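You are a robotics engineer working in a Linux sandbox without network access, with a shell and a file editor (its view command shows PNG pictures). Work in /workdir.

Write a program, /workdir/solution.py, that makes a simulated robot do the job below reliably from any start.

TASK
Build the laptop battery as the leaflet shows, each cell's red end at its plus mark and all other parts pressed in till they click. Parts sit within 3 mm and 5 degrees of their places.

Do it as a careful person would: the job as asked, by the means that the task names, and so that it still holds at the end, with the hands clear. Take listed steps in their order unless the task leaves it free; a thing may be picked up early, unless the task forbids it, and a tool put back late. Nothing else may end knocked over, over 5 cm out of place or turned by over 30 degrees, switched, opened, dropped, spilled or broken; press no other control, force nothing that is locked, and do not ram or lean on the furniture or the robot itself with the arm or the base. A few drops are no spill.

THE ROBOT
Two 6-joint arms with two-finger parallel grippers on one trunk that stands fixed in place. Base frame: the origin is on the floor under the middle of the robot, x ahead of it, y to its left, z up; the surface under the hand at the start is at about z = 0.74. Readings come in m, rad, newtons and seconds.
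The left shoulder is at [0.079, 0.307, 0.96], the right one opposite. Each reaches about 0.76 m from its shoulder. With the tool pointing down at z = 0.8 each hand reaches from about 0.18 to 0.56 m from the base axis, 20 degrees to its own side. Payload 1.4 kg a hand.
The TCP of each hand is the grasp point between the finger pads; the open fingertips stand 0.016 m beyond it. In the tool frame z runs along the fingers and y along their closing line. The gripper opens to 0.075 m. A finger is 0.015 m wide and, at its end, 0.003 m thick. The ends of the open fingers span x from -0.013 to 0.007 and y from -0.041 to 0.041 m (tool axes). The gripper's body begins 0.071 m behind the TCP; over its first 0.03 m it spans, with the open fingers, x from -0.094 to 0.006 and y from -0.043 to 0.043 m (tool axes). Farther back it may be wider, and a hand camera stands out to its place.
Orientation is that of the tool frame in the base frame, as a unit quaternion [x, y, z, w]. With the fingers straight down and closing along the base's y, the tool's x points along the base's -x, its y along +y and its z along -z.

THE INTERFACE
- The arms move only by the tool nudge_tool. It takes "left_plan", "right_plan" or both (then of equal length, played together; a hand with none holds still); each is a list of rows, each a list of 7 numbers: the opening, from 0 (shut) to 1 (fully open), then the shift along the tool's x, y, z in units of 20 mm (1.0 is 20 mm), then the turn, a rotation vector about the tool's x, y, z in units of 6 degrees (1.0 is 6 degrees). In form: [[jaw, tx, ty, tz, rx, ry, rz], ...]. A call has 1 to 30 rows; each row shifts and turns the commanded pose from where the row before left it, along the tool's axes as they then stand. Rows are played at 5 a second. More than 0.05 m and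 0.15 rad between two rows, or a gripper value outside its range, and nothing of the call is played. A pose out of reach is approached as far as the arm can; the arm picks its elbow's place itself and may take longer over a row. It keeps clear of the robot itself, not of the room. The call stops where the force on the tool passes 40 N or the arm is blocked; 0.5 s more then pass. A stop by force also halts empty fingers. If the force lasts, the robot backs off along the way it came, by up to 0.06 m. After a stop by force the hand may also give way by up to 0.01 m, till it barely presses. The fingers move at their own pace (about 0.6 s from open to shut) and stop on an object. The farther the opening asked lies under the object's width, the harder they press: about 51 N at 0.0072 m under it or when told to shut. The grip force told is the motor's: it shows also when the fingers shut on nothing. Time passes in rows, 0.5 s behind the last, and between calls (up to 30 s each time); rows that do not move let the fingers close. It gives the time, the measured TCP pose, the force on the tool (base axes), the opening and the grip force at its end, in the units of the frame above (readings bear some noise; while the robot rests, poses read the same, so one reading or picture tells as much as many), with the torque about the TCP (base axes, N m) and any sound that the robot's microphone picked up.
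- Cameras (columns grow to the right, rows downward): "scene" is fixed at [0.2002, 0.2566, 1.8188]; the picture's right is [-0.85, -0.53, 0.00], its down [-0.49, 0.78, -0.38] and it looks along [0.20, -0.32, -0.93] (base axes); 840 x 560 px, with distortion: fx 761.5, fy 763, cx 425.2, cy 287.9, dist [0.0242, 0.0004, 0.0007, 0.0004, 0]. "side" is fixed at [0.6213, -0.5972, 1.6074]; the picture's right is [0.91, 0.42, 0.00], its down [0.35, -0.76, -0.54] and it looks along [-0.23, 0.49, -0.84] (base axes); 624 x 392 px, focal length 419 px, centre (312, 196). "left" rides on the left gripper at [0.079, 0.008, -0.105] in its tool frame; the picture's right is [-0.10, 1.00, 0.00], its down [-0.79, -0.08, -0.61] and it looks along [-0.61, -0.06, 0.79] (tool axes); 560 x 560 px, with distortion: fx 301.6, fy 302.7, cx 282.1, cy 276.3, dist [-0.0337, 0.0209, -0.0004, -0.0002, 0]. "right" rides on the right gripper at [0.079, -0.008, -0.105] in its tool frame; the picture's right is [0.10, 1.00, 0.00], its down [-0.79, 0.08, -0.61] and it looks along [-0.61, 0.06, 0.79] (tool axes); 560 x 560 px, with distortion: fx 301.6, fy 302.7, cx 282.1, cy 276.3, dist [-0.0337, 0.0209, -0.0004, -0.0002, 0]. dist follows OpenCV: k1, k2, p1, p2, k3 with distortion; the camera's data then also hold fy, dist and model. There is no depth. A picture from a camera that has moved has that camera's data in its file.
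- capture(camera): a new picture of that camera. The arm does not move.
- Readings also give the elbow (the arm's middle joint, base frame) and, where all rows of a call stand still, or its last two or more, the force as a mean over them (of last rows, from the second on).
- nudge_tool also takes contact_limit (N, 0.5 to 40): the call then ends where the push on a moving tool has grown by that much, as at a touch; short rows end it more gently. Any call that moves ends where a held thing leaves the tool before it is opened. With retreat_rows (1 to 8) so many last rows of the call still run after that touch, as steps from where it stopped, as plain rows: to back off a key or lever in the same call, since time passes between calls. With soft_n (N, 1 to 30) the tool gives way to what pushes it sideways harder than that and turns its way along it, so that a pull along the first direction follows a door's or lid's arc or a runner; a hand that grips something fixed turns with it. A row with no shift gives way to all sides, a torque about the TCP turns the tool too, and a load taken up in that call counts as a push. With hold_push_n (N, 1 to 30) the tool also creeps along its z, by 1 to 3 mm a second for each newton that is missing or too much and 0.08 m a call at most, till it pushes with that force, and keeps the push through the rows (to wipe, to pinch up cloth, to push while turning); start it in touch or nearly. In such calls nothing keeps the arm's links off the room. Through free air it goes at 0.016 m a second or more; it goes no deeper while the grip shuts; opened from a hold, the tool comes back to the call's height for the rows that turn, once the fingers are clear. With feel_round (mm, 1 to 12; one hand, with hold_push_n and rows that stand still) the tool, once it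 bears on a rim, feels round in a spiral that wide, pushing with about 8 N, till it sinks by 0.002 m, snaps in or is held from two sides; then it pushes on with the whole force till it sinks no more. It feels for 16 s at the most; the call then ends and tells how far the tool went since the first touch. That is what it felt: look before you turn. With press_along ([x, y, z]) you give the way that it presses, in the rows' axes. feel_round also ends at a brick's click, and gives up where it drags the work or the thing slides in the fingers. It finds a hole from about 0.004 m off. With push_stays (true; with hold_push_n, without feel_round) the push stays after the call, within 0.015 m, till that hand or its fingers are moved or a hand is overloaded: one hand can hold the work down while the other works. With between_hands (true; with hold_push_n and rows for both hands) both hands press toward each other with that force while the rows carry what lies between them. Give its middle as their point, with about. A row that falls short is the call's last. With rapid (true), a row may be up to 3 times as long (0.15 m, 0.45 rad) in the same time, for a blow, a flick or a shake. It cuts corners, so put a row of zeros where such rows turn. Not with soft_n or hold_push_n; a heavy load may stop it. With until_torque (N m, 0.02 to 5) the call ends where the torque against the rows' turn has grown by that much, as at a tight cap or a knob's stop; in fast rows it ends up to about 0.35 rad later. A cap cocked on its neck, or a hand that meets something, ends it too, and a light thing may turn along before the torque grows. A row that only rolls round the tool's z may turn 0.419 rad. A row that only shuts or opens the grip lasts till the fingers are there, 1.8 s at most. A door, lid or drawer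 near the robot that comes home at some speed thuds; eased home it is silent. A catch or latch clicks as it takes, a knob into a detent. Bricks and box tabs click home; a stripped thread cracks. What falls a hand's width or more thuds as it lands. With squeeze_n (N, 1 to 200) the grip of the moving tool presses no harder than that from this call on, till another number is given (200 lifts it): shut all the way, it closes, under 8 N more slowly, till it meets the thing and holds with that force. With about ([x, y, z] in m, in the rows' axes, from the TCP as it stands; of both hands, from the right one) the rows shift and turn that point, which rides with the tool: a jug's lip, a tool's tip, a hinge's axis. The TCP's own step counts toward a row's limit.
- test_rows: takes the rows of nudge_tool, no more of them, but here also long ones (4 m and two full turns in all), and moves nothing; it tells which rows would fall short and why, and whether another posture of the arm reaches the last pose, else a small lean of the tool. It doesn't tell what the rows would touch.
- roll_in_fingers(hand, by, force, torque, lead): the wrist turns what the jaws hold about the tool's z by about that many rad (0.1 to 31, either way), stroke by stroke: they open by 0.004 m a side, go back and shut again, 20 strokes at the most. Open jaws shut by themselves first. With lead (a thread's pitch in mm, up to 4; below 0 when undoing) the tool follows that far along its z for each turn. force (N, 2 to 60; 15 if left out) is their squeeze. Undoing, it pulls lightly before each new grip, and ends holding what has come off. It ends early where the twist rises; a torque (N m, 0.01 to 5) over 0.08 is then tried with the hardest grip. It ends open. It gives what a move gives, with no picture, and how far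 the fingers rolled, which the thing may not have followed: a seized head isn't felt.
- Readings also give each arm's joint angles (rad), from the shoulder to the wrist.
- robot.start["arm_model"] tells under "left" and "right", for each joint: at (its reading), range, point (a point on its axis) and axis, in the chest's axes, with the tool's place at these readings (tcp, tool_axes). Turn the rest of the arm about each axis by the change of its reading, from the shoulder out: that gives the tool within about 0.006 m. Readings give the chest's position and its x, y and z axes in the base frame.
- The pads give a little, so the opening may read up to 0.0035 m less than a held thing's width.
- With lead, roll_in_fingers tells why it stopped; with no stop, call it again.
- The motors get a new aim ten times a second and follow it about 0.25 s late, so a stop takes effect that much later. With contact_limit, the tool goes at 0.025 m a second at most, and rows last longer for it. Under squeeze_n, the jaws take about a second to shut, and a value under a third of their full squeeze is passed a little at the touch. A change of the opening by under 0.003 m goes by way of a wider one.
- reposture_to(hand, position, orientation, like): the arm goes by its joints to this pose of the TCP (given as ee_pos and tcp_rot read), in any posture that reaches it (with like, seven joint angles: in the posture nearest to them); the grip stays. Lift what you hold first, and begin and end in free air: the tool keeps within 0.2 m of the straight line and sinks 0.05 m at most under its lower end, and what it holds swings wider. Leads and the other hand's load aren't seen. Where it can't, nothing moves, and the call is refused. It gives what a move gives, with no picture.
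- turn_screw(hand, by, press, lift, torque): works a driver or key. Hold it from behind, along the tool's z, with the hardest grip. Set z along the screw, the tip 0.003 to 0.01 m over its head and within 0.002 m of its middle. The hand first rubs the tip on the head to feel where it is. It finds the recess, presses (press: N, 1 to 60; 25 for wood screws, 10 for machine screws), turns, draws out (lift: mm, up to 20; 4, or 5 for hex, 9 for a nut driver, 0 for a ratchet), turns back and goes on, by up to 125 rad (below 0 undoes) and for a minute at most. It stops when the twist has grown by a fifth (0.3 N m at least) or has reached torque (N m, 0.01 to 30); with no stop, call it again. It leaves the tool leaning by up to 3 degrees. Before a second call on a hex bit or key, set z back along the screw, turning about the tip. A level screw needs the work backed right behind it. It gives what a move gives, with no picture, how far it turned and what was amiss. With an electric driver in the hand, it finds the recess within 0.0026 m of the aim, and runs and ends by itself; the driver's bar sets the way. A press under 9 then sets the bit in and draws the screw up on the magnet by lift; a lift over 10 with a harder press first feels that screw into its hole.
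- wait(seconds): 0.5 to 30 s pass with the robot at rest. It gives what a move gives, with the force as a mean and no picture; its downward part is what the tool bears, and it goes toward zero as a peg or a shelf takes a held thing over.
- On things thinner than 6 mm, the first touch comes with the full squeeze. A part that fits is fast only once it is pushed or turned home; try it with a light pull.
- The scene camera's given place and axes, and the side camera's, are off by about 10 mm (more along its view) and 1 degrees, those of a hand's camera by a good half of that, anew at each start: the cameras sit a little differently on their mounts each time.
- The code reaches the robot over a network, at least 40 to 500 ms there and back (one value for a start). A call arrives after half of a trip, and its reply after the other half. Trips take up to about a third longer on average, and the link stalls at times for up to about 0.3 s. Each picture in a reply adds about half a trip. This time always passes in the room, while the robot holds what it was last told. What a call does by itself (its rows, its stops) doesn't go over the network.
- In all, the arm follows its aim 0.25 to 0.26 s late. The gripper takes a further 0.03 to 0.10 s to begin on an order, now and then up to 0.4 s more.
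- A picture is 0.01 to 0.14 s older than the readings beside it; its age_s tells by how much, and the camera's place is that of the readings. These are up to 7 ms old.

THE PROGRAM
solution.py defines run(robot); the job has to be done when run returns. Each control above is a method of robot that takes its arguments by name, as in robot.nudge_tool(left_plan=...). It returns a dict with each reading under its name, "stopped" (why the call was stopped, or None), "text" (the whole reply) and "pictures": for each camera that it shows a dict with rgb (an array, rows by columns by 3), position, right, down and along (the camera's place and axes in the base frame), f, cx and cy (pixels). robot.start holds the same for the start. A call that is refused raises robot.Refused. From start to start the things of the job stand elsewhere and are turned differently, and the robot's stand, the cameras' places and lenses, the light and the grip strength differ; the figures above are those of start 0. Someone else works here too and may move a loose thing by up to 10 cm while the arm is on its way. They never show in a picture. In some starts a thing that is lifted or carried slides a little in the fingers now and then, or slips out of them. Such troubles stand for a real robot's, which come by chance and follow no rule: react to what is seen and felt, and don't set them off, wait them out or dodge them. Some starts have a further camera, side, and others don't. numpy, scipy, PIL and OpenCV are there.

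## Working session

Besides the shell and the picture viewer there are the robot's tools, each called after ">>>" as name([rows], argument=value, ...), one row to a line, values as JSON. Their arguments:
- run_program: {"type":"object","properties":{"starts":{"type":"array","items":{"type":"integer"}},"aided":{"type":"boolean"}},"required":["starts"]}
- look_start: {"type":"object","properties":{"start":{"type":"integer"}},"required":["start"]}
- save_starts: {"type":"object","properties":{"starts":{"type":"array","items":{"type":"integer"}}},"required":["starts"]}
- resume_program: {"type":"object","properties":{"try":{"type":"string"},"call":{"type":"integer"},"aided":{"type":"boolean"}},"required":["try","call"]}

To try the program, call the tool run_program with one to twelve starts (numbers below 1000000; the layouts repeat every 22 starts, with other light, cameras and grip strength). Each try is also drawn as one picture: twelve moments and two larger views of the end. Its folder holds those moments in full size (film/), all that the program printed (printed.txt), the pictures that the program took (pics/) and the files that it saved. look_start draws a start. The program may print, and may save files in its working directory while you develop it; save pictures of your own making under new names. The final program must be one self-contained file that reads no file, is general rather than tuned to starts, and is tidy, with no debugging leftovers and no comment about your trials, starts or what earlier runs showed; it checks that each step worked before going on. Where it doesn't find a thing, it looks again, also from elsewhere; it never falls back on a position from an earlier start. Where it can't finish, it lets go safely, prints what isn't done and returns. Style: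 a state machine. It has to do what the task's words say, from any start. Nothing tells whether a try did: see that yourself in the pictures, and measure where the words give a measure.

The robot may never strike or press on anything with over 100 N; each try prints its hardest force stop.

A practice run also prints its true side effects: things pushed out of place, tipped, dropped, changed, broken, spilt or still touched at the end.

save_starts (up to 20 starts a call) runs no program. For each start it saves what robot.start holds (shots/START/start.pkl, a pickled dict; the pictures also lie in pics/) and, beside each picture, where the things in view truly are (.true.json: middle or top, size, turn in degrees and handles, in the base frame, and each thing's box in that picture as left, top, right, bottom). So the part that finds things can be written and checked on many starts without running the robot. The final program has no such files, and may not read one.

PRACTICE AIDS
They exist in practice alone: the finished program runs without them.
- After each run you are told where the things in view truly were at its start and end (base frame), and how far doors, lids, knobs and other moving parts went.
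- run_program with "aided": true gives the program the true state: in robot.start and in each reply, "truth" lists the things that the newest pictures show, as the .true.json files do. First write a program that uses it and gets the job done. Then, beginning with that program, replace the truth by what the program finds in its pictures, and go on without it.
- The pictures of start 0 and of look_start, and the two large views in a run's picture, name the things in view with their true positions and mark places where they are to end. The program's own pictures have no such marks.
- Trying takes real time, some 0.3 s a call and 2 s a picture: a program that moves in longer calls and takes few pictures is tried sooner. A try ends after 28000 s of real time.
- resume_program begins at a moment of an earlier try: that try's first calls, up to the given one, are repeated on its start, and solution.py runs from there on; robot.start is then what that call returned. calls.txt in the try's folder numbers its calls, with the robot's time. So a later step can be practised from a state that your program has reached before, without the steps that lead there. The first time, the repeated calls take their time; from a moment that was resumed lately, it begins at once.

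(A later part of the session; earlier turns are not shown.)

```bash
cd /workdir && cat src/a_base.py src/h_arm.py
```

```text
import math
import time

import cv2
import numpy as np
from scipy.optimize import least_squares
from scipy.spatial.transform import Rotation

MM = 0.001
DEGREE = math.pi / 180
UP = np.array([0.0, 0.0, 1.0])


# ---------------------------------------------------------------- geometry

def unit(v):
    v = np.asarray(v, float)
    return v / np.linalg.norm(v, axis=-1, keepdims=True)


def rot(vec):
    return cv2.Rodrigues(np.asarray(vec, float).reshape(3, 1))[0]


def rotvec(R):
    return Rotation.from_matrix(R).as_rotvec()


def rot_z(a):
    return rot([0.0, 0.0, a])


def pose(R=None, p=(0.0, 0.0, 0.0)):
    """A pose, or a stack of poses, from rotations and places."""
    R = np.eye(3) if R is None else R
    T = np.zeros(np.broadcast_shapes(R.shape[:-2], np.shape(p)[:-1]) + (4, 4))
    T[..., :3, :3], T[..., :3, 3], T[..., 3, 3] = R, p, 1
    return T


def pointing(yaw, pitch=0.0, lean=0.0):
    """The tool's orientation, from degrees: pitch swings its tip along the way of yaw, lean along its closing line."""
    angles = np.stack(np.broadcast_arrays(yaw, np.negative(pitch), lean), -1)
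    return Rotation.from_euler("ZYX", angles, degrees=True).as_matrix() * [-1, 1, -1]


def choices(*values):
    """All combinations of some values, as one array for each."""
    return [grid.ravel() for grid in np.meshgrid(*values, indexing="ij")]


def inv(T):
    return pose(T[:3, :3].T, -T[:3, :3].T @ T[:3, 3])


def apply(T, P):
    return np.asarray(P, float) @ T[:3, :3].T + T[:3, 3]


def placed(poses, points):
    return points @ poses[..., :3, :3].swapaxes(-1, -2) + poses[..., None, :3, 3]


def shifted(T, d):
    return pose(T[..., :3, :3], T[..., :3, 3] + np.asarray(d, float))


def twist(x):
    return pose(rot(x[3:]), x[:3])


def untwist(T):
    return np.r_[T[:3, 3], rotvec(T[:3, :3])]


def doubt(*sizes):
    """The covariance of a pose from three deviations in mm and three in degrees."""
    return np.diag((np.array(sizes, float) * ([MM] * 3 + [DEGREE] * 3)) ** 2)


def carry(T):
    """The matrix that takes a small motion (shift, turn) from the frame T into the frame that T is given in."""
    R, out = T[:3, :3], np.zeros((6, 6))
    out[:3, :3] = out[3:, 3:] = R
    out[:3, 3:] = np.cross(T[:3, 3], R.T).T
    return out


def yaw_of(T):
    return math.atan2(T[1, 0], T[0, 0])


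def wrap(a, period=2 * math.pi):
    return (a + period / 2) % period - period / 2


def gap(A, B):
    """Distance and angle between two poses."""
    return np.linalg.norm(A[:3, 3] - B[:3, 3]), np.linalg.norm(rotvec(A[:3, :3].T @ B[:3, :3]))


def blend(A, B, s):
    turn = rotvec(A[:3, :3].T @ B[:3, :3])
    return pose(A[:3, :3] @ rot(s * turn), A[:3, 3] + s * (B[:3, 3] - A[:3, 3]))


class Kinematics:
    """Forward and inverse kinematics of one arm, from robot.start["arm_model"]."""

    JOINTS = [0, 1, 3, 4, 5, 6]

    def __init__(self, model, chest):
        pick = self.JOINTS
        self.at = np.array(model["at"])[pick]
        self.low, self.high = np.array(model["range"])[pick].T
        self.points = apply(chest, np.array(model["point"])[pick])
        self.axes = unit(np.array(model["axis"])[pick] @ chest[:3, :3].T)
        u, _, vt = np.linalg.svd(np.array(model["tool_axes"]).T)
        self.tool = chest @ pose(u @ vt, model["tcp"])
        P, A = self.points, self.axes
        along = np.linalg.lstsq(np.c_[A[4], -A[5]], P[5] - P[4], rcond=None)[0]
        wrist = P[5] + along[1] * A[5]
        self.wrist_in_tool = apply(inv(self.tool), wrist)
        self.base = P[0]
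        out = unit(np.cross(A[1], UP))
        self.azimuth = math.atan2(out[1], out[0])
        flat = [complex((p - P[0]) @ out, p[2]) for p in (P[1], P[2], P[3], wrist)]
        self.shoulder = flat[0]
        self.links = np.diff(flat)
        self.straight = self.at[2] - np.angle(self.links[0] / self.links[1])
        self.low[2] = self.straight + 0.19
        self.lean = math.asin(self.tool[:3, 2] @ A[1])
        self.heading = complex(self.tool[:3, 2] @ out, self.tool[2, 2])
        self.heading /= abs(self.heading)
        self.lean_sign = np.sign(np.cross(A[4], self.tool[:3, 2]) @ A[1])
        self.roll_sign = np.sign(A[5] @ self.tool[:3, 2])
        self.roll = math.atan2(A[1] @ self.tool[:3, 0], A[1] @ self.tool[:3, 1])

    def frames(self, q):
        """The motion of each link away from the model's posture."""
        T, out = np.eye(4), []
        for p, a, d in zip(self.points, self.axes, q - self.at):
            R = rot(a * d)
            T = T @ pose(R, p - R @ p)
            out.append(T)
        return out

    def forward(self, q):
        return self.frames(q)[-1] @ self.tool

    def jacobian(self, q):
        frames = self.frames(q)
        tip = (frames[-1] @ self.tool)[:3, 3]
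        axes = np.array([F[:3, :3] @ a for F, a in zip(frames, self.axes)])
        points = np.array([apply(F, p) for F, p in zip(frames, self.points)])
        return np.c_[np.cross(axes, tip - points), axes].T

    def room(self, q):
        """How far (rad) joint angles are from the nearest limit."""
        return np.minimum(q - self.low, self.high - q).min(-1)

    def solve(self, T):
        """Joint angles for a stack of poses; the elbow is straight for those that are too far."""
        R = T[..., :3, :3]
        w = R @ self.wrist_in_tool + T[..., :3, 3]
        d = w - self.base
        azimuth = np.arctan2(d[..., 1], d[..., 0])
        out = np.stack([np.cos(azimuth), np.sin(azimuth), 0 * azimuth], -1)
        side = np.stack([-np.sin(azimuth), np.cos(azimuth), 0 * azimuth], -1)
        z = R[..., 2]
        heading = (z * out).sum(-1) + 1j * z[..., 2]
        turn = heading / np.maximum(abs(heading), 1e-9) / self.heading
        reach = np.hypot(d[..., 0], d[..., 1]) + 1j * w[..., 2] - turn * self.links[2] - self.shoulder
        a, b = abs(self.links[:2])
        cosine = (abs(reach) ** 2 - a * a - b * b) / (2 * a * b)
        bend = np.arccos(np.clip(cosine, -1, 1))
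        upper = np.angle(reach) + np.arctan2(b * np.sin(bend), a + b * np.cos(bend))
        first = wrap(np.angle(self.links[0]) - upper)
        second = wrap(np.angle(self.links[1]) - upper + bend)
        lean = np.arcsin(np.clip((z * side).sum(-1), -1, 1))
        roll = np.arctan2((side * R[..., 0]).sum(-1), (side * R[..., 1]).sum(-1))
        q = self.at + np.stack([self.axes[0, 2] * (azimuth - self.azimuth), first, second - first,
                                wrap(-np.angle(turn) - second), self.lean_sign * (lean - self.lean),
                                self.roll_sign * (roll - self.roll)], -1)
        q[..., 5] = wrap(q[..., 5])
        return q

    def inverse(self, T):
        """Joint angles for one pose, polished on the full model."""
        q = self.solve(T)
        if self.room(q) > 0:
            now = self.forward(q)
            miss = np.r_[T[:3, 3] - now[:3, 3], rotvec(T[:3, :3] @ now[:3, :3].T)]
            q = q + np.linalg.solve(self.jacobian(q), miss)
        return q


class Friction:
    """How far the joints rest from their aims: a Kalman filter.

    For each joint an offset and a friction, both with a part that goes with the load; and a shift of the
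    whole aim that wanders with the way commanded."""

    GUESS = np.array([[0, -1, -1.5, -0.5, 0, 0], [0, -0.1, 0, 0, 0, 0], [3.8, 6, 5.8, 6.3, 4.8, 5], [0, 1.05, 0.5, 0, 0, 0]]) * 1e-3
    PRIOR = np.array([[1, 2, 2, 1.5, 1, 1], [0, 0.3, 0.3, 1, 1, 0], [1, 2, 2, 1.5, 1, 1], [0, 0.3, 0.3, 1, 1, 0]]) * 1e-3
    SCATTER = np.array([1.0, 2.8, 2.0, 1.4, 2.0, 2.2]) * 1e-3
    WANDER, RANGE = 1.3 * MM, 25 * MM

    def __init__(self, calibration):
        self.kin, self.load = calibration.kin, calibration.load
        self.x = np.r_[self.GUESS.ravel(), np.zeros(3)]
        self.P = np.diag(np.r_[self.PRIOR.ravel(), [self.WANDER] * 3] ** 2)

    def slope(self, q, way):
        load = self.load(q)
        return np.hstack([np.diag(f) for f in (np.ones(6), load, way, way * abs(load))]
                         + [-np.linalg.inv(self.kin.jacobian(q))[:, :3]])

    def lead(self, q, way):
        return self.slope(q, way) @ self.x

    def travel(self, distance):
        keep = np.r_[np.ones(24), [math.exp(-distance / self.RANGE)] * 3]
        self.x *= keep
        self.P = self.P * np.outer(keep, keep) + np.diag(1 - keep ** 2) * self.WANDER ** 2

    def learn(self, q, aim, way):
        """Take in where the joints came to rest; way is 0 for those that were not drawn along."""
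        k = way != 0
        H = self.slope(q, way)[k]
        S = H @ self.P @ H.T + np.diag(self.SCATTER[k] ** 2)
        miss = (aim - q)[k] - H @ self.x
        if k.any() and miss @ np.linalg.solve(S, miss) < 30:
            gain = self.P @ H.T @ np.linalg.inv(S)
            self.x += gain @ miss
            self.P -= gain @ S @ gain.T


# ---------------------------------------------------------------- the arms

BEAM_FRONT, BEAM_TOP, BEAM_MARGIN = 0.147, 0.854, 0.019
HULL = MM * np.array([(x, side * y, z) for side in (-1, 1)
                      for x, y, z in ((-91, 59, -66), (3, 50, -66), (-90, 64, -94), (4, 80, -104), (89, 18, -129))])


def beam_gap(P):
    """How much nearer sets of points (the last axis but one) may come to the beam that carries the arms."""
    return np.hypot(np.maximum(P[..., 0] - BEAM_FRONT, 0), np.maximum(P[..., 2] - BEAM_TOP, 0)).min(-1) - BEAM_MARGIN


class Jolt(Exception):
    """A move was stopped by the robot, or could not be made."""


class Ear:
    """Counts the parts that were heard to snap in and to pop loose."""

    def __init__(self):
        self.snaps = self.pops = 0

    def hear(self, reply):
        heard = reply.get("heard") or ""
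        self.snaps, self.pops = self.snaps + heard.count("snap"), self.pops + heard.count("pop")

    @property
    def fast(self):
        return self.snaps - self.pops


class Arm:
    """One arm. Its poses are true poses of the tool; calibration and friction turn them into rows."""

    STIFFNESS = np.array([80.0, 80.0, 80.0, 12.0, 12.0, 12.0])

    def __init__(self, robot, hand, estimate, ear):
        start = robot.start
        self.robot, self.hand, self.ear = robot, hand, ear
        self.kin = Kinematics(start["arm_model"][hand], pose(np.array(start["chest axes"]).T, start["chest position"]))
        self.calibration = Calibration(self.kin, estimate)
        self.friction = Friction(self.calibration)
        self.told_mount = inv(self.kin.tool) @ View(start["pictures"][hand]).told
        self.mount, self.balance = self.told_mount, np.ones(3)
        self.q, self.side, self.way = self.kin.at.copy(), np.zeros(6), np.zeros(6)
        self.command = self.kin.tool.copy()
        self.jaw, self.opening = 1.0, start[hand + "_opening"]
        self.force = np.zeros(3)

    @property
    def pose(self):
        return self.calibration.true_pose(self.q, self.side)

    def room(self, T):
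        """How far the joints are from their limits (rad), or the gripper from the beam (dm), at each of a stack of poses."""
        T = self.calibration.as_read(T)
        q = self.kin.solve(T)
        return np.min([self.kin.room(q - self.calibration.x[2]), q[..., 2] - self.kin.low[2] + 0.05,
                       10 * beam_gap(placed(T, HULL)) - 0.03], 0)

    def within_reach(self, T):
        """T, drawn toward the arm's base as far as it must be."""
        inward = unit((self.kin.base - T[:3, 3]) * [1, 1, 0])
        poses = shifted(T, np.arange(0, 0.12, 0.005)[:, None] * inward)
        return poses[np.minimum(self.room(poses), 0.05).argmax()]

    def _take(self, q):
        self.side = np.clip(self.side + (q - self.q) / 0.003, -1, 1)
        self.q = q

    def _read(self, reply):
        """Take in a reply; place, orientation and joint angles together give finer angles than each alone."""
        q = np.array(reply[self.hand + "_joint angles"])[Kinematics.JOINTS]
        T = self.kin.forward(q)
        turn = Rotation.from_quat(reply[self.hand + "_tcp_rot"]).as_matrix() @ T[:3, :3].T
        weights = 1 / np.array([0.04 * MM] * 3 + [0.0007] * 3)
        J = self.kin.jacobian(q) * weights[:, None]
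        miss = np.r_[reply[self.hand + "_ee_pos"] - T[:3, 3], rotvec(turn)] * weights
        self._take(q + np.linalg.solve(J.T @ J + np.eye(6) / 0.0004 ** 2, J.T @ miss))
        self.opening, self.force = reply[self.hand + "_opening"], np.array(reply[self.hand + "_force"])
        self.ear.hear(reply)

    def look(self):
        reply = self.robot.capture(camera=self.hand)
        self.ear.hear(reply)
        view = View(reply["pictures"][self.hand], self.balance)
        self._take(self.kin.inverse(view.told @ inv(self.told_mount)))
        view.T, view.hidden = self.pose @ self.mount, gripper_mask(view, self.mount, self.opening)
        return view

    def _rows_to(self, aim):
        """Rows from the present command to these joint angles; the straighter the elbow, the shorter they are."""
        start, goal, rows = self.command, self.kin.forward(aim), []
        distance, angle = gap(start, goal)
        elbows = self.kin.solve(start)[2], aim[2]
        bend = max(min(elbows) - self.kin.straight, 0.15)
        count = math.ceil(max(distance / min(0.045, 0.06 * bend), angle / 0.14, abs(elbows[1] - elbows[0]) / (0.16 * bend), 0.5))
        for k in range(count):
            T = blend(start, goal, (k + 1) / count)
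            T[:3, 3] = np.round(T[:3, 3], 4)
            step = untwist(inv(self.command) @ T)
            rows.append([self.jaw] + (step[:3] / 0.02).tolist() + (step[3:] / (6 * DEGREE)).tolist())
            self.command = T
        self.friction.travel(distance)
        return rows

    def _send(self, rows, **options):
        """Play rows; false if they were cut short only because a thing that was let go stayed behind."""
        for first in range(0, len(rows), 30):
            reply = self.robot.nudge_tool(**{self.hand + "_plan": rows[first:first + 30]}, **options)
            self._read(reply)
            if reply["stopped"]:
                self.let_be()
                if self.jaw > 0 and "left the tool" in reply["stopped"]:
                    return False
                raise Jolt(reply["stopped"])
        return True

    def let_be(self):
        """Set the command to where the tool is."""
        T = self.kin.forward(self.q)
        T[:3, 3] = np.round(T[:3, 3], 4)
        self._read(self.robot.reposture_to(hand=self.hand, position=T[:3, 3].tolist(),
                                           orientation=Rotation.from_matrix(T[:3, :3]).as_quat().tolist()))
        self.command, self.way = T, np.zeros(6)

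    def play(self, goals, pushes=None):
        """Pass through these joint readings, leading each joint by its friction; pushes are forces to exert there.

        False if the arm ends far from the last of them."""
        start, at, rows = self.q, self.q, []
        drawn, turned = np.zeros(6), self.q
        for k, q in enumerate(goals):
            moves = abs(q - at) > 0.0007
            turned = np.where(moves & (np.sign(q - at) != drawn), at, turned)
            drawn, at = np.where(moves, np.sign(q - at), drawn), np.where(moves, q, at)
            self.way = np.where(drawn != 0, drawn, 0.6 * self.way)
            aim = q + self.friction.lead(q, self.way)
            if pushes is not None:
                aim += self.kin.jacobian(q)[:3].T @ pushes[k] / self.STIFFNESS
            rows += self._rows_to(np.clip(aim, self.kin.low + 0.01, self.kin.high - 0.01))
        if not self._send(rows + [[self.jaw] + [0.0] * 6] * (1 + (abs(goals[-1] - start).max() > 0.15))):
            return False
        distance, angle = gap(self.kin.forward(self.q), self.kin.forward(goals[-1]))
        if distance > 0.02 or angle > 0.08:
            say("  astray", distance * 1e3, angle * 57.3, self.q[2])
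            self.let_be()
            return False
        if pushes is None:
            self.friction.learn(self.q, self.kin.inverse(self.command), drawn * ((self.q - turned) * drawn > 0.002))
        return True

    def joints(self, poses):
        """The joint readings along a way of true poses."""
        if self.room(np.array(poses)).min() < -0.04:
            raise Jolt("out of reach")
        q, side, out = self.q, self.side, []
        for T in poses:
            side = np.clip(side + (self.calibration.readings(T, side) - q) / 0.003, -1, 1)
            q = self.calibration.readings(T, side)
            out.append(q)
        return out

    def line(self, T, step=0.008, push=None):
        """A straight move that eases out; with push, it ends exerting that force and may meet things."""
        for _ in range(2):
            start = self.pose
            distance, angle = gap(start, T)
            count = math.ceil(max(distance / step, angle / 0.08)) + 1
            shares = [min(1.0, (k + 1) / max(count - 0.6, 1)) for k in range(count)]
            pushes = None if push is None else [np.zeros(3)] * (count - 1) + [np.asarray(push, float)]
            if self.play(self.joints([blend(start, T, s) for s in shares]), pushes) or push is not None:
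                return
        raise Jolt("the arm does not get to its goal")

    def swing(self, T, step=0.035):
        """A move by the joints that eases in and out."""
        goal = self.joints([T])[0]
        distance, angle = gap(self.pose, T)
        count = math.ceil(max(distance / step, angle / 0.12, abs(goal - self.q).max() / 0.12)) + 2
        speeds = np.minimum(np.minimum(np.arange(1, count + 1) / 2, np.arange(count, 0, -1) ** 2 / 6), 1)
        if not self.play([self.q + s * (goal - self.q) for s in np.cumsum(speeds) / speeds.sum()]):
            self.line(T, 0.015)

    def settle(self, T, allowed, point=(0.0, 0.0, TIP), tries=4):
        """Bring a point of the tool to its place at T, within the allowed shifts and turns (base axes).

        The wrist alone is finer than the whole arm, so it is used where it will do."""
        for attempt in range(tries + 1):
            now = self.pose
            miss = np.r_[apply(T, point) - apply(now, point), rotvec(T[:3, :3] @ now[:3, :3].T)] / allowed
            if abs(miss).max() < 1 or attempt == tries:
                return abs(miss).max() < 1
            J = carry(pose(None, now[:3, 3] - apply(now, point))) @ self.kin.jacobian(self.q) / allowed[:, None]
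            step = np.r_[np.zeros(3), np.linalg.lstsq(J[:, 3:], miss, rcond=None)[0]]
            if abs(miss - J @ step).max() > 0.9:
                step = np.linalg.solve(J, miss)
            self.play([self.q + step])

    def relax(self):
        """Take the strain off the joints, so that the tool stays put when it is freed."""
        self.way = np.zeros(6)
        self.play([self.q], [np.zeros(3)])

    def set_opening(self, opening, squeeze=200):
        self.jaw = float(np.clip(opening / FULL_OPENING, 0, 1))
        self._send([[self.jaw] + [0.0] * 6] * 2, squeeze_n=squeeze)
```

```bash
cd /workdir && cat src/m_job.py | head -330
```

```text
# ---------------------------------------------------------------- the job

class GiveUp(Exception):
    """The job cannot be finished."""


HERE = np.eye(4)
SIDES = {"left": 1, "right": -1}
DRILL = (((-0.04, 0.06, 0.15), 0, 0), ((-0.01, 0.08, 0.08), -90, 0), ((0.0, 0.0, 0.06), -40, 10),
         ((0.0, 0.05, 0.06), 0, 20), ((0.0, 0.10, 0.07), 45, 0), ((0.0, 0.03, 0.06), -90, 20))
SWEEP = ([(x, 0.1) for x in (-0.15, 0.0, 0.13, 0.25)] + [(x, 0.3) for x in (0.25, 0.13, 0.0, -0.15)]
         + [(x, 0.46) for x in (-0.13, 0.0, 0.13)])
FINE = np.r_[0.5 * MM, 0.5 * MM, 1.2 * MM, 0.7 * DEGREE, 0.7 * DEGREE, 0.3 * DEGREE]
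COARSE = FINE * [2.5, 2.5, 1, 2, 2, 4]
SURE, SLIDE = 0.25, 1.6 * MM


def proud(kind, offset):
    """How far the highest end of a part stands over its seat, from its pose relative to the seat."""
    return offset[2, 3] + abs(offset[2, :2]) @ kind.size[:2] / 2


def misfit(kind, offset):
    """How far the ends of a part lie beside or over their places, from its pose relative to the seat."""
    ends = np.outer((-0.5, 0.5), kind.size * [1, 0, 0])
    return np.linalg.norm(np.maximum(apply(offset, ends) - ends, [-1, -1, 0]), axis=1).max()


class Workplace:
    """The arms, what is known of the things before them, and the skills that the states are made of."""

    def __init__(self, robot):
        self.robot, self.estimate, self.ear = robot, Estimate(), Ear()
        self.arms = [Arm(robot, hand, self.estimate, self.ear) for hand in ("left", "right")]
        self.estimate.share([arm.calibration.span for arm in self.arms], doubt(40, 40, 8, 0.3, 0.3, 5))
        self.jig, self.tray, self.mark = (Mark(self.estimate) for _ in range(3))
        self.table, self.loose, self.fitted = None, [], []
        self.pick, self.hold, self.mistaken, self.demand = None, None, [], 1.0

    # ------------------------------------------------------------ what stands where

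    def built(self, frame=HERE):
        return [(TRAY, frame)] + [(seat.kind.shape, frame @ seat.pose) for seat in self.fitted]

    def bodies(self, but=None):
        loose = [(part.kind.shape, part.pose) for part in self.loose if part is not but]
        return self.built(self.tray.pose) + [(JIG, self.jig.pose)] + loose

    def around(self, but=None):
        return Surroundings(self.table, self.bodies(but))

    def held_pose(self):
        return self.arm.pose @ inv(self.hold)

    def holding(self):
        width = self.pick.width
        return max(0.4 * width, width - 4.5 * MM) < self.arm.opening < width + 2 * MM

    # ------------------------------------------------------------ moving about

    def use(self, arm):
        """Work with this arm from now on, the other one parked."""
        if arm is not self.arm:
            self.park()
            self.arm = arm

    def park(self):
        side = SIDES[self.arm.hand]
        self.travel(pose(pointing(side * 35), (0.24, side * 0.43, TABLE_Z + 0.23)))

    def travel(self, goal):
        """Go to a pose by the lowest way that clears all things."""
        arm, start = self.arm, self.arm.pose
        points = finger_points(max(arm.opening, arm.jaw * FULL_OPENING))
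        if self.hold is not None:
            points = np.vstack([points, apply(inv(self.hold), self.pick.part.kind.shape.corners)])
        ways = []
        for height in (0.055, 0.08, 0.11, 0.15) if self.table else (0.15,):
            ends = [arm.within_reach(shifted(T, UP * max(TABLE_Z + height - apply(T, points)[:, 2].min(), 0))) for T in (start, goal)]
            first, last = arm.kin.solve(arm.calibration.as_read(np.array(ends)))
            way = np.array([arm.calibration.true_pose(first + s * (last - first), 0 * first) for s in np.linspace(0, 1, 25)])
            cost = 100 * height + 1000 * max(-arm.room(way).min(), 0)
            if self.table:
                lowest = placed(way, points)[..., 2].min() - TABLE_Z
                cost += self.around().cost(way, points, 0.015).max() + 2000 * max(0.045 - lowest, 0)
            ways.append((cost, ends))
        up, over = min(ways, key=lambda way: way[0])[1]
        if gap(start, up)[0] > 4 * MM:
            arm.line(up, 0.02)
        if gap(over, goal)[0] > 4 * MM:
            arm.swing(over)
            arm.line(goal, 0.02)
        else:
            arm.swing(goal)

    def rise(self, height):
        self.arm.line(self.arm.within_reach(shifted(self.arm.pose, UP * height)))

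    def vantage(self, arm, point, height, turn=0.0, ahead=1.0):
        """A pose from which the camera sees a point of the table from that height, as steeply as it can."""
        roll, pitch = choices(np.arange(-90, 91, 15.0), np.arange(-20, 41, 5.0))
        R = pointing(np.angle(complex(*(point - arm.kin.base)[:2]), deg=True) + roll, pitch)
        sight = R @ arm.mount[:3, :3] @ [0.0, -0.35, 1.0]
        poses = pose(R, point + sight * height / sight[:, 2:] - R @ arm.mount[:3, 3])
        cost = abs(pitch + 10) + 0.2 * abs(roll - turn) + 1e3 * (arm.room(poses) < 0.1) + 1e3 * (poses[:, 0, 3] > ahead)
        if self.table:
            cost += 40 * self.around().cost(poses, finger_points(FULL_OPENING), 0.02)
        return poses[cost.argmin()] if cost.min() < 1e3 else None

    # ------------------------------------------------------------ looking

    def look(self, others=()):
        """A picture by the working hand, which also brings the tray's place and the calibration up to date."""
        view, others = self.arm.look(), list(others)
        if self.hold is not None:
            others.append((self.pick.part.kind.shape, self.held_pose()))
        a = self.estimate.observe(self.arm, view, self.tray, self.built(), [(JIG, self.jig.pose)] + others, 0, 0.45)
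        b = self.estimate.observe(self.arm, view, self.jig, [(JIG, HERE)], self.built(self.tray.pose) + others, 0, 0.45)
        say("  look", a, b, untwist(inv(self.jig.pose) @ self.tray.pose)[[0, 1, 5]] * [1e3, 1e3, 57.3], view=view)
        return view

    def lock_on(self, guess, first):
        """Find the tray with the working hand's camera, from several places if need be."""
        arm = self.arm
        views = [View(self.robot.start["pictures"][arm.hand])]
        for turn, x, y, height in ((0, 0, 0, 0.3), (-25, 0, 0.05, 0.36), (25, 0.1, 0, 0.4), (0, -0.1, 0.1, 0.4), (0, 0, -0.1, 0.4)):
            T = self.vantage(arm, guess + (x, SIDES[arm.hand] * y, 0), height, turn)
            if T is None:
                continue
            self.travel(T)
            view = arm.look()
            views.append(view)
            arm.mount, share = fit_mount(views, arm.told_mount, arm.opening)
            view.T, view.hidden = arm.pose @ arm.mount, gripper_mask(view, arm.mount, arm.opening)
            if share < 0.5 or len(views) < 3:
                continue
            T, share = find_tray(view, 3.0)
            say("  tray", arm.hand, share, T[:3, 3], yaw_of(T))
            if share > 0.55 and (first or gap(T, self.jig.pose)[0] < 0.1 and gap(T, self.jig.pose)[1] < 0.5):
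                if first:
                    self.jig.put(pose(rot_z(yaw_of(T)), (*T[:2, 3], TABLE_Z + TRAY_FLOOR)), 0, 0)
                    self.tray.put(self.jig.pose, 0.5 * MM, 0.2 * DEGREE)
                self.estimate.take(arm, self.jig, inv(arm.pose) @ T, np.linalg.inv(doubt(2, 2, 2, 0.7, 0.7, 0.7)))
                return
        raise GiveUp("the tray is not in sight")

    def calibrate(self):
        """Look at the tray from many postures, so as to learn the arm's faults and the camera's colours."""
        arm, side, balances = self.arm, SIDES[self.arm.hand], []
        for (x, y, z), yaw, pitch in DRILL:
            T = arm.within_reach(pose(pointing(side * yaw, pitch), np.r_[self.jig.pose[:2, 3], TABLE_Z] + (x, side * y, z)))
            if arm.room(T) > 0.04:
                arm.swing(T)
                balances.append(colour_balance(self.look(), self.jig.pose))
        arm.balance = np.nanmedian(balances, 0)

    def spot_parts(self, kind, views, count, rests):
        """Add up to so many parts of a kind, resting in one of these ways, that the views show and that are not yet known."""
        table, found = self.table, []
        barred = table.beyond | (table.jig if kind.directed else table.bulky) | (table.heights > 0.03)

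        def allowed(places):
            return ~table.at(barred, places) & ~covered(self.loose + self.mistaken, places, 5 * MM)

        for rest in rests:
            found += [(sure * (0.55 if kind.pale and table.at(table.grown(table.racks, 0.004), T[:3, 3]) else 1), T)
                      for sure, T in find_parts(kind, views, count, allowed, rest)]
        found.sort(key=lambda fit: -fit[0])
        say("  found", kind.name, *[np.r_[sure, T[:2, 3], T[2, 2]] for sure, T in found[:count + 2]])
        parts = [Part(kind, table.resting(kind, T), doubtful=sure < 2 * SURE * self.demand)
                 for sure, T in found[:count] if sure > SURE * self.demand]
        self.loose += parts
        return parts

    def locate(self, reach=0.0):
        """Measure where the part to be picked lies; false if it is not there. With a reach, it is sought and judged anew."""
        arm, part = self.arm, self.pick.part
        kind, view = part.kind, self.look([(part.kind.shape, part.pose)])
        others, T = self.bodies(part), self.mark.pose
        sure, seen = fit_part(view, kind, T, others)
        if reach and sure < 0.7:
            for rest in kind.rests if sure < 0.5 else kind.rests[1:]:
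                U = self.table.resting(kind, self.mark.pose @ pose(rest)) if rest is not kind.rests[0] else self.mark.pose
                fit = fit_part(view, kind, match_part(view, kind, U, reach, np.arange(-24, 25, 8)), others)
                if U[2, 2] > -0.5 and fit[0] > sure + 0.15 * (rest is not kind.rests[0]):
                    (sure, seen), T = fit, U
        say("  locate", sure, untwist(inv(self.mark.pose) @ seen) * ([1e3] * 3 + [57.3] * 3), shown=[(kind.shape, seen)])
        if reach and sure < (1.6 if kind is PAD else 1) * SURE * self.demand:
            return False
        if sure > SURE / 2 and (gap(seen, self.mark.pose)[0] > 4 * MM or gap(seen, self.mark.pose)[1] > 5 * DEGREE):
            turn = rotvec(seen[:3, :3] @ T[:3, :3].T)[2]
            self.mark.put(pose(rot_z(turn) @ T[:3, :3], view.on_plane(view.project(seen[:3, 3]), T[2, 3])), 4 * MM, 5 * DEGREE)
        in_tool = inv(arm.pose) @ self.mark.pose
        ray = unit(in_tool[:3, 3] - arm.mount[:3, 3])
        noise = carry(in_tool) @ doubt(0.1, 0.1, 0.1, 0.5, 0.5, 0.5) @ carry(in_tool).T
        noise[:3, :3] += np.outer(ray, ray) * (8 * MM) ** 2
        share = self.estimate.observe(arm, view, self.mark, [(kind.shape, HERE)], others, noise, 0.4)
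        say("  share", share)
        part.pose = self.mark.pose
        return sure > SURE / 2 or share > 0.6

    def watch_hold(self):
        """Look at the held part and note where it sits in the fingers; gives how far it has slid along their pads.

        The depth and tilt of a small part do not show from here, so they stay as they were when it was gripped."""
        view, kind, P = self.look(), self.pick.part.kind, self.held_pose()
        view.T = self.arm.pose @ self.arm.mount
        across = self.arm.pose[:3, 1]
        up = P[:3, abs(P[2, :3]).argmax()] if kind is not CELL else np.cross(P[:3, 0], across)
        frame = pose(np.c_[unit(np.cross(across, up)), across, unit(np.cross(np.cross(across, up), across))], P[:3, 3])
        rest = (0.4, 2, 1, 1.5, 0.4) if kind is LID else (0.3, 0.02, 0.1, 0.05, 0.3)
        fits = [fit_motion(view, [(kind.shape, P)], self.bodies(), frame, doubt(size, *rest), reaches)
                for size, reaches in ((0.7, [2, 2]), (3, [10, 4, 2]))]
        M, share, _ = fits[int(fits[1][2][0, 0] > 1.6 * fits[0][2][0, 0])]
        say("  hold", share, untwist(inv(frame) @ M @ frame) * ([1e3] * 3 + [57.3] * 3), [round(f[2][0, 0] * 1e-6) for f in fits], shown=[(kind.shape, M @ P)])
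        if share < 0.12:
            return np.inf
        self.hold = inv(M @ P) @ self.arm.pose
        return 0.0 if kind is LID else abs((inv(frame) @ M @ frame)[0, 3])

    def inspect(self, seat):
        """How sure a new picture makes it that the seat's part is there, and its pose relative to the seat."""
        view = self.look([(seat.kind.shape, self.tray.pose @ seat.pose)])
        T = self.tray.pose @ seat.pose
        sure, seen = fit_part(view, seat.kind, T, self.bodies())
        say("  inspect", sure, untwist(inv(T) @ seen) * ([1e3] * 3 + [57.3] * 3), shown=[(seat.kind.shape, seen)])
        return sure, inv(T) @ seen

    # ------------------------------------------------------------ touching

    def lower(self, goal, height):
        """Bring the held part down to that height over the goal, if nothing stops it; gives the height reached."""
        self.arm.line(shifted(goal @ self.hold, UP * height), 0.003, push=(0, 0, 0))
        say("  lowered", goal=goal)
        return self.held_pose()[2, 3] - goal[2, 3]

    def sinks(self, goal):
        """Whether the held part, going down from where it is, passes the rim and gets to where it is let go."""
        kind = self.pick.part.kind
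        for height in sorted({max(kind.rim - 5.5 * MM, kind.drop), kind.drop}, reverse=True):
            nearer = shifted(goal, (self.held_pose() - goal)[:3, 3] * [0.5, 0.5, 0])
            caught = self.lower(nearer, height) > min(height + 2.7 * MM, kind.rim - 1.5 * MM)
            if caught or self.unclicked() < 0:
                return self.unclicked() < 0
        return True

    def rub(self, goal, ways):
        """Slide the held part along the rim under a light weight, in each of some ways; true when it sinks in."""
        arm, landed, force = self.arm, self.held_pose()[2, 3], 0.7
        for way in ways:
            for _ in range(5):
                offset = (self.held_pose() - goal)[:3, 3] @ way
                if offset > 1.7 * MM:
                    break
                aim = shifted(goal, way * (offset + MM) + UP * (landed - MM - goal[2, 3])) @ self.hold
                arm.play(arm.joints([blend(arm.pose, aim, s) for s in (0.5, 1)]), [way * force * s - 2.5 * UP for s in (0.7, 1)])
                say("  rub", way * force, goal=goal)
                if self.unclicked() < 0 or self.held_pose()[2, 3] < landed - 1.8 * MM:
                    return self.unclicked() < 0 or self.sinks(goal)
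                force += 0.4
            force = max(0.7, force - 0.8)
        return False

    def let_go(self, slack, height):
        """Open the fingers and draw them off."""
        self.arm.relax()
        self.hold = None
        self.arm.set_opening(self.pick.width + slack)
        say("  opened")
        self.rise(height)

    def stand_over(self, seat, alongs, height, opening, turns=(0, 180)):
        """Bring the handier arm over a seat; gives the pose at which the fingertips are that high over its middle."""
        along, turn, pitch = choices(alongs, turns, np.arange(-36, 37, 6))
        frame = self.tray.pose @ seat.pose
        R = pointing(yaw_of(frame) / DEGREE + turn, pitch)
        poses = pose(R, apply(frame, np.c_[along, 0 * along, height + 0 * along])) @ pose(None, -fingertip(R))
        cost = 0.25 * abs(pitch) + 100 * abs(along) + self.around().cost(shifted(poses, UP * 3 * MM), finger_points(opening), 1.5 * MM)
        change = 14 * np.minimum(np.linalg.norm(R - self.arm.pose[:3, :3], axis=(1, 2)), 1)
        costs = np.array([cost + reach_cost(arm, poses, shifted(poses, UP * 0.04)) + (change if arm is self.arm else 20) for arm in self.arms])
        if not np.isfinite(costs.min()):
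            raise Jolt("out of reach")
        hand, best = np.unravel_index(costs.argmin(), costs.shape)
        in_tray = inv(self.tray.pose) @ poses[best]
        self.use(self.arms[hand])
        self.arm.jaw = opening / FULL_OPENING
        over = pose(poses[best, :3, :3], (*poses[best, :2, 3], max(poses[best, 2, 3], frame[2, 3]) + 0.028))
        if gap(self.arm.pose, over)[0] > 0.025 or gap(self.arm.pose, over)[1] > 0.15:
            self.travel(over)
            self.look([] if seat in self.fitted else [(seat.kind.shape, frame)])
        return self.tray.pose @ in_tray

    def tap(self, seat, along, forces):
        """Press on the seat's part with the shut fingertips, harder and harder; true if it clicks."""
        fast = self.ear.fast
        T = self.stand_over(seat, [along], seat.kind.size[2] / 2, 0.0, range(0, 360, 30 if seat.kind is LID else 180))
        arm, tip = self.arm, fingertip(T)
        arm.line(shifted(T, UP * (min(seat.kind.rim, 8 * MM) + 4 * MM)))
        if arm.opening > 2 * MM:
            arm.set_opening(0)
        arm.line(shifted(T, UP * 5 * MM), 0.004, push=(0, 0, 0))
        if np.linalg.norm((apply(arm.pose, tip) - apply(T, tip))[:2]) > 1.5 * MM:
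            arm.settle(shifted(T, UP * 6 * MM), COARSE * [1, 1, 2, 1, 1, 1], tip, 2)
        arm.line(T, 0.003, push=-UP)
        for force in forces:
            arm.play(arm.joints([T]) * 2, [-UP * force] * 2)
            say("  tap", force, (apply(arm.pose, tip) - apply(T, tip)) * 1e3)
            if self.ear.fast > fast:
                break
        arm.play(arm.joints([T]) * 2, [-UP * force / 2, 0 * UP])
        self.tray.loosen(0.7 * MM, 0.3 * DEGREE)
        self.rise(0.02)
        say("  tapped")
        return self.ear.fast > fast

    def square(self, seat):
        """Pinch the lid and the tray under it together: their sides come flush, and the lid drops over the parts."""
        T = self.stand_over(seat, (0, -0.025, 0.025, -0.05, 0.05), 3.5 * MM - seat.pose[2, 3], 0.072)
        self.arm.line(T, 0.006)
        self.arm.settle(T, COARSE, tries=2)
        self.arm.set_opening(0, 6)
        say("  pinched", self.arm.opening)
        self.arm.set_opening(0.072)
        self.tray.loosen(1.5 * MM, 0.6 * DEGREE)
        self.rise(0.04)

    def unclicked(self):
```

```bash
cd /workdir && cat src/m_job.py | tail -n +331
```

```text
        """How many of the fitted parts have popped loose, going by the sounds."""
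        return sum(seat.kind is not CELL for seat in self.fitted) - self.ear.fast

    def press_again(self, last, spare=0):
        """Press on the fitted parts, those nearest to a seat first, till as many have clicked as should, and some to spare."""
        kinds = [seat.kind for seat in self.fitted]
        open_to_view = self.fitted[kinds.index(LID) if LID in kinds else 0:]
        near = sorted((seat for seat in open_to_view if seat.kind is not CELL), key=last.distance)
        for seats, forces in ((near[:4], (6, 11)), (near, (9, 16))):
            for seat in seats:
                if self.unclicked() + spare > 0:
                    say("  again", seat.kind.name, seat.pose[1, 3] * 1e3)
                    self.tap(seat, 0, forces)


class Job(Workplace):
    """The state machine. Each state is a method that returns the next state, or None at the end."""

    def __init__(self, robot):
        super().__init__(robot)
        self.seats, self.way, self.lost_at, self.failures = list(LEAFLET), None, None, []
        self.tries = self.attempts = self.jolts = self.pops = 0

    def run(self, state):
        while state:
            say("STATE", state.__name__, job=self)
            try:
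                state = state()
            except GiveUp as reason:
                print(f"Giving up: {reason}.")
                state = self.abandon
            except (Jolt, self.robot.Refused, ValueError) as trouble:
                say("  JOLT", repr(trouble), trouble=trouble)
                state = self.recover

    def survey(self):
        """Find the tray, calibrate each arm on it and look over the table."""
        T, share = find_tray(View(self.robot.start["pictures"]["scene"]), 0.7)
        guess, views = np.r_[T[:2, 3] if share > 0.55 else (0.42, 0.0), TABLE_Z], []
        for first, arm in zip((True, False), self.arms[::-1]):
            self.use(arm)
            self.lock_on(guess, first)
            self.calibrate()
            guess = np.r_[self.jig.pose[:2, 3], TABLE_Z]
            for x, y in SWEEP:
                T = self.vantage(arm, guess + (x, SIDES[arm.hand] * y, 0), 0.28 if y < 0.4 else 0.32, ahead=guess[0] + 0.14)
                if T is not None:
                    self.travel(T)
                    views.append(self.look())
        say("  views", views=views)
        self.table = Table(views, self.jig.pose)
        kinds = [seat.kind for seat in self.seats]
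        self.table.racks &= ~covered(self.spot_parts(LID, views, 1, LID.rests), self.table.grid, 5 * MM)
        for kind in dict.fromkeys(kind for kind in kinds if kind is not LID):
            self.spot_parts(kind, views, kinds.count(kind), kind.rests[:1])
        self.table.carve(views, [(part.kind.shape, part.pose) for part in self.loose])
        return self.choose

    def choose(self):
        """Pick the part, the arm and the grip for the next seat."""
        if self.unclicked() > 0 and not any(part.askew for part in self.loose):
            return self.mend
        if not self.seats:
            return self.finish
        seat, self.tries, self.pick = self.seats[0], self.tries + 1, None
        if self.tries > 20:
            raise GiveUp(f"the {seat.kind.name} would not go in")
        bound = 300.0
        for part in self.loose:
            for arm in sorted(self.arms, key=lambda arm: arm is not self.arm) if part.kind is seat.kind else ():
                change = 3 * (arm is not self.arm)
                pick = Pick(arm, part, seat, self.tray.pose, self.around(part), self.failures, bound - change)
                if pick.cost < bound - change:
                    self.pick, bound = pick, pick.cost + change
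        say("  pick", pick=self.pick)
        return self.approach if self.pick else self.search

    def search(self):
        """Look for a part of the kind that is needed: first where one was lost, then all over the table."""
        kind, middle = self.seats[0].kind, np.r_[self.jig.pose[:2, 3], TABLE_Z]
        near = middle if self.lost_at is None else np.r_[self.lost_at[:2], TABLE_Z]
        points = [middle + (x, side * y, 0) for x, y in SWEEP for side in (1, -1) if y < 0.4]
        points = [near, near] + sorted(points, key=lambda point: np.linalg.norm(point - near))
        views = []
        for number, point in enumerate(points):
            arms = sorted(self.arms, key=lambda arm: np.linalg.norm((point - arm.kin.base)[:2]) + 0.1 * (arm is not self.arm))
            T = self.vantage(arms[0], point, 0.27, 40 * (-1) ** (number + self.tries))
            if T is not None:
                self.use(arms[0])
                self.arm.jaw = 1.0
                self.travel(T)
                views = views[-3:] + [self.look()]
                if number and self.spot_parts(kind, views, 1, kind.rests):
                    break
        else:
            self.mistaken, self.demand, self.tries = [], 0.75 * self.demand, self.tries + 4
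        self.lost_at = None
        return self.choose

    def lose(self, place):
        """Strike the part that was to be picked off the list, and seek it round that place."""
        self.loose, self.hold, self.lost_at = [part for part in self.loose if part is not self.pick.part], None, place
        return self.search

    def approach(self):
        """Bring the open hand over the part and make sure that it is still there."""
        pick, before = self.pick, self.pick.part.pose
        self.use(pick.arm)
        self.arm.jaw = pick.opening / FULL_OPENING
        self.mark.put(before, 5 * MM, 5 * DEGREE)
        self.travel(backed(before @ pick.grip, 0.05))
        if not self.locate(0.015):
            self.mistaken += [pick.part] if pick.part.kind.pale else []
            return self.lose(before[:3, 3])
        moved, turned = gap(before, pick.part.pose)
        return self.choose if moved > 0.01 or turned > 12 * DEGREE else self.grip

    def grip(self):
        """Lower the fingers round the part, shut them and lift it."""
        arm, pick, part = self.arm, self.pick, self.pick.part
        clear = (part.kind.size[2] - part.kind.lift + 7 * MM) / -(part.pose @ pick.grip)[2, 2]
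        arm.line(backed(part.pose @ pick.grip, clear))
        if not self.locate():
            arm.line(backed(arm.pose, 0.04))
            return self.lose(part.pose[:3, 3])
        arm.settle(backed(part.pose @ pick.grip, clear), COARSE, tries=2)
        arm.line(part.pose @ pick.grip, 0.004)
        arm.settle(part.pose @ pick.grip, COARSE, tries=2)
        if gap(arm.pose, part.pose @ pick.grip)[0] > 7 * MM:
            raise Jolt("the fingers do not get round the part")
        arm.set_opening(0, 5)
        arm.set_opening(0)
        seen = inv(arm.pose) @ part.pose
        say("  gripped", arm.opening, untwist(inv(part.pose @ pick.grip) @ arm.pose) * ([1e3] * 3 + [57.3] * 3))
        if not self.holding():
            arm.set_opening(pick.opening)
            arm.line(backed(arm.pose, 0.04))
            self.failures.append(part.pose @ pick.grip)
            return self.lose(part.pose[:3, 3])
        across = seen[:3, abs(seen[1, :3]).argmax()]
        seen = pose(rot(np.cross(across * np.sign(across[1]), (0, 1, 0)))) @ shifted(seen, (0, 0, -0.012))
        self.hold = inv(shifted(seen, (0, -seen[1, 3], 0.012)))
        self.loose.remove(part)
        self.rise(0.03)
        slid = self.watch_hold()
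        return self.carry if pick.direct and not part.askew and slid < SLIDE else self.set_down

    def carry(self):
        """Take the part over its seat."""
        seat = self.seats[0]
        costs = seating_costs(self.arm, seat, self.tray.pose, self.hold[None], self.around())[0]
        if costs.min() > 3 * DETOUR:
            return self.set_down
        self.way, self.attempts, self.pops = seat.ways[costs.argmin()], 0, self.ear.pops
        self.travel(shifted(self.tray.pose @ self.way @ self.hold, UP * (seat.kind.rim + 0.02)))
        return self.insert if self.watch_hold() < SLIDE else self.set_down

    def insert(self):
        """Aim the part at its seat and let it in; where it catches on the rim, feel for the opening."""
        arm, kind = self.arm, self.seats[0].kind
        self.attempts += 1
        arm.line(shifted(self.tray.pose @ self.way @ self.hold, UP * (kind.rim + 7 * MM)), 0.006)
        if self.watch_hold() > SLIDE or self.attempts > 4:
            return self.set_down
        goal = self.tray.pose @ self.way
        arm.line(shifted(goal @ self.hold, UP * (kind.rim + 3 * MM)), 0.004)
        arm.settle(shifted(goal @ self.hold, UP * (kind.rim + 2 * MM)), FINE, inv(self.hold)[:3, 3], 3)
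        say("  settled", goal=goal)
        self.tray.loosen(1.5 * MM, 0.6 * DEGREE)
        if kind.drop > kind.rim or self.sinks(goal):
            return self.release
        miss = (inv(goal) @ self.held_pose())[:2, 3]
        along, across = (-np.sign(miss[k] + 1e-9) * goal[:3, k] * [1, 1, 0] for k in (0, 1))
        ways = [across, along, -across, -along] if abs(miss[1]) > 0.4 * abs(miss[0]) else [along, across, -along, -across]
        return self.release if self.rub(goal, ways[:2 * self.attempts]) else self.insert

    def release(self):
        """Let the part go in its seat."""
        kind = self.seats[0].kind
        self.let_go(kind.slack, max(kind.size[2] - kind.lift + 0.014, 0.02))
        return self.check

    def set_down(self):
        """Stand the part on a free spot of the mat, to be gripped anew."""
        arm, part = self.arm, self.pick.part
        spot = free_spot(self.pick, self.hold, self.seats[0], self.arms, self.tray.pose, self.around())
        if spot is None:
            raise GiveUp(f"there is no room to put the {part.kind.name} down")
        self.travel(shifted(spot @ self.hold, UP * 0.03))
        self.watch_hold()
        arm.line(shifted(spot @ self.hold, UP * 0.008))
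        self.lower(spot, -4 * MM)
        left = self.held_pose()
        self.let_go(0.01, 0.03)
        self.loose.append(Part(part.kind, pose(spot[:3, :3], (*left[:2, 3], spot[2, 3]))))
        return self.choose

    def check(self):
        """See that the part stands in its seat."""
        seat = self.seats[0]
        sure, offset = self.inspect(seat)
        if seat.kind is LID:
            for _ in range(2):
                self.square(seat)
                sure, offset = self.inspect(seat)
                if proud(seat.kind, offset) < 4 * MM:
                    break
            if proud(seat.kind, offset) > 4 * MM or self.unclicked() > 0:
                return self.take_back
            return self.tick_off if self.unclicked() < 0 else self.press
        near = sure > SURE / 2 and np.linalg.norm(offset[:2, 3]) < 6 * MM
        if seat.kind is not CELL:
            return self.tick_off if self.unclicked() < 0 else self.press if near else self.take_back
        if sure < SURE or misfit(CELL, offset) > 3 * MM:
            self.tap(seat, 0, (4, 8))
            sure, offset = self.inspect(seat)
        return self.tick_off if sure > SURE / 2 and misfit(CELL, offset) < 4.5 * MM else self.take_back

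    def press(self):
        """Press the part in till it clicks."""
        seat = self.seats[0]
        end = min(max(seat.kind.size[0] / 2 - 0.012, 0), 0.06)
        for along, forces in ((0, (6, 11, 16)), (-end, (8, 16)), (end, (8, 16)), (0, (12, 24))):
            if self.tap(seat, along, forces) or self.unclicked() < 0:
                return self.tick_off
            self.inspect(seat)
        if self.ear.pops > self.pops and seat.kind is not LID:
            self.press_again(seat, 1)
        return self.tick_off if self.unclicked() < 0 else self.take_back

    def mend(self):
        """Press in again what has popped loose."""
        self.press_again(self.fitted[-1])
        if self.unclicked() > 0:
            print("A part was heard to pop loose, but none clicked when pressed again.")
            self.ear.snaps += self.unclicked()
        return self.choose

    def take_back(self):
        """Count a part that is not home as loose again."""
        seat = self.seats[0]
        self.loose.append(Part(seat.kind, shifted(self.tray.pose @ self.way, UP * 3 * MM), askew=True))
        return self.choose

    def tick_off(self):
        self.fitted.append(self.seats.pop(0))
        self.tries, self.failures, self.mistaken, self.demand = 0, [], [], 1.0
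        return self.choose

    def recover(self):
        """Go on after a move that was stopped."""
        self.jolts += 1
        if self.jolts > 40 or self.table is None:
            raise GiveUp("the arm keeps being stopped")
        if self.hold is not None and not self.holding():
            return self.lose(self.arm.pose[:3, 3])
        if self.pick and self.pick.part in self.loose:
            self.failures += [self.pick.part.pose @ self.pick.grip] * 2
        if self.hold is None and self.arm.jaw == 0 and self.arm.opening > 2 * MM:
            self.arm.set_opening(self.arm.opening + 0.01)
        self.rise(0.03)
        return self.choose if self.hold is None else self.set_down

    def abandon(self):
        """Put down what is held, take the hand away and tell what is left to do."""
        print("Not done:", ", ".join(seat.kind.name for seat in self.seats))
        for step in (self.set_down, self.put_on_tray, self.park):
            try:
                if self.hold is not None or step == self.park:
                    step()
            except (GiveUp, Jolt, self.robot.Refused, ValueError) as trouble:
                print(f"While letting go: {trouble}.")
        return None

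    def put_on_tray(self):
        """With no room elsewhere, lay the held part on the tray over its seat."""
        goal = self.tray.pose @ self.seats[0].pose
        goal = pose(self.held_pose()[:3, :3], goal[:3, 3])
        self.travel(shifted(goal @ self.hold, UP * 0.04))
        self.lower(goal, self.seats[0].kind.rim)
        self.let_go(0.01, 0.04)

    def finish(self):
        self.park()
        print("The battery is built.")
        return None


def say(*words, **more):
    pass


def run(robot):
    job = Job(robot)
    job.run(job.survey)
```

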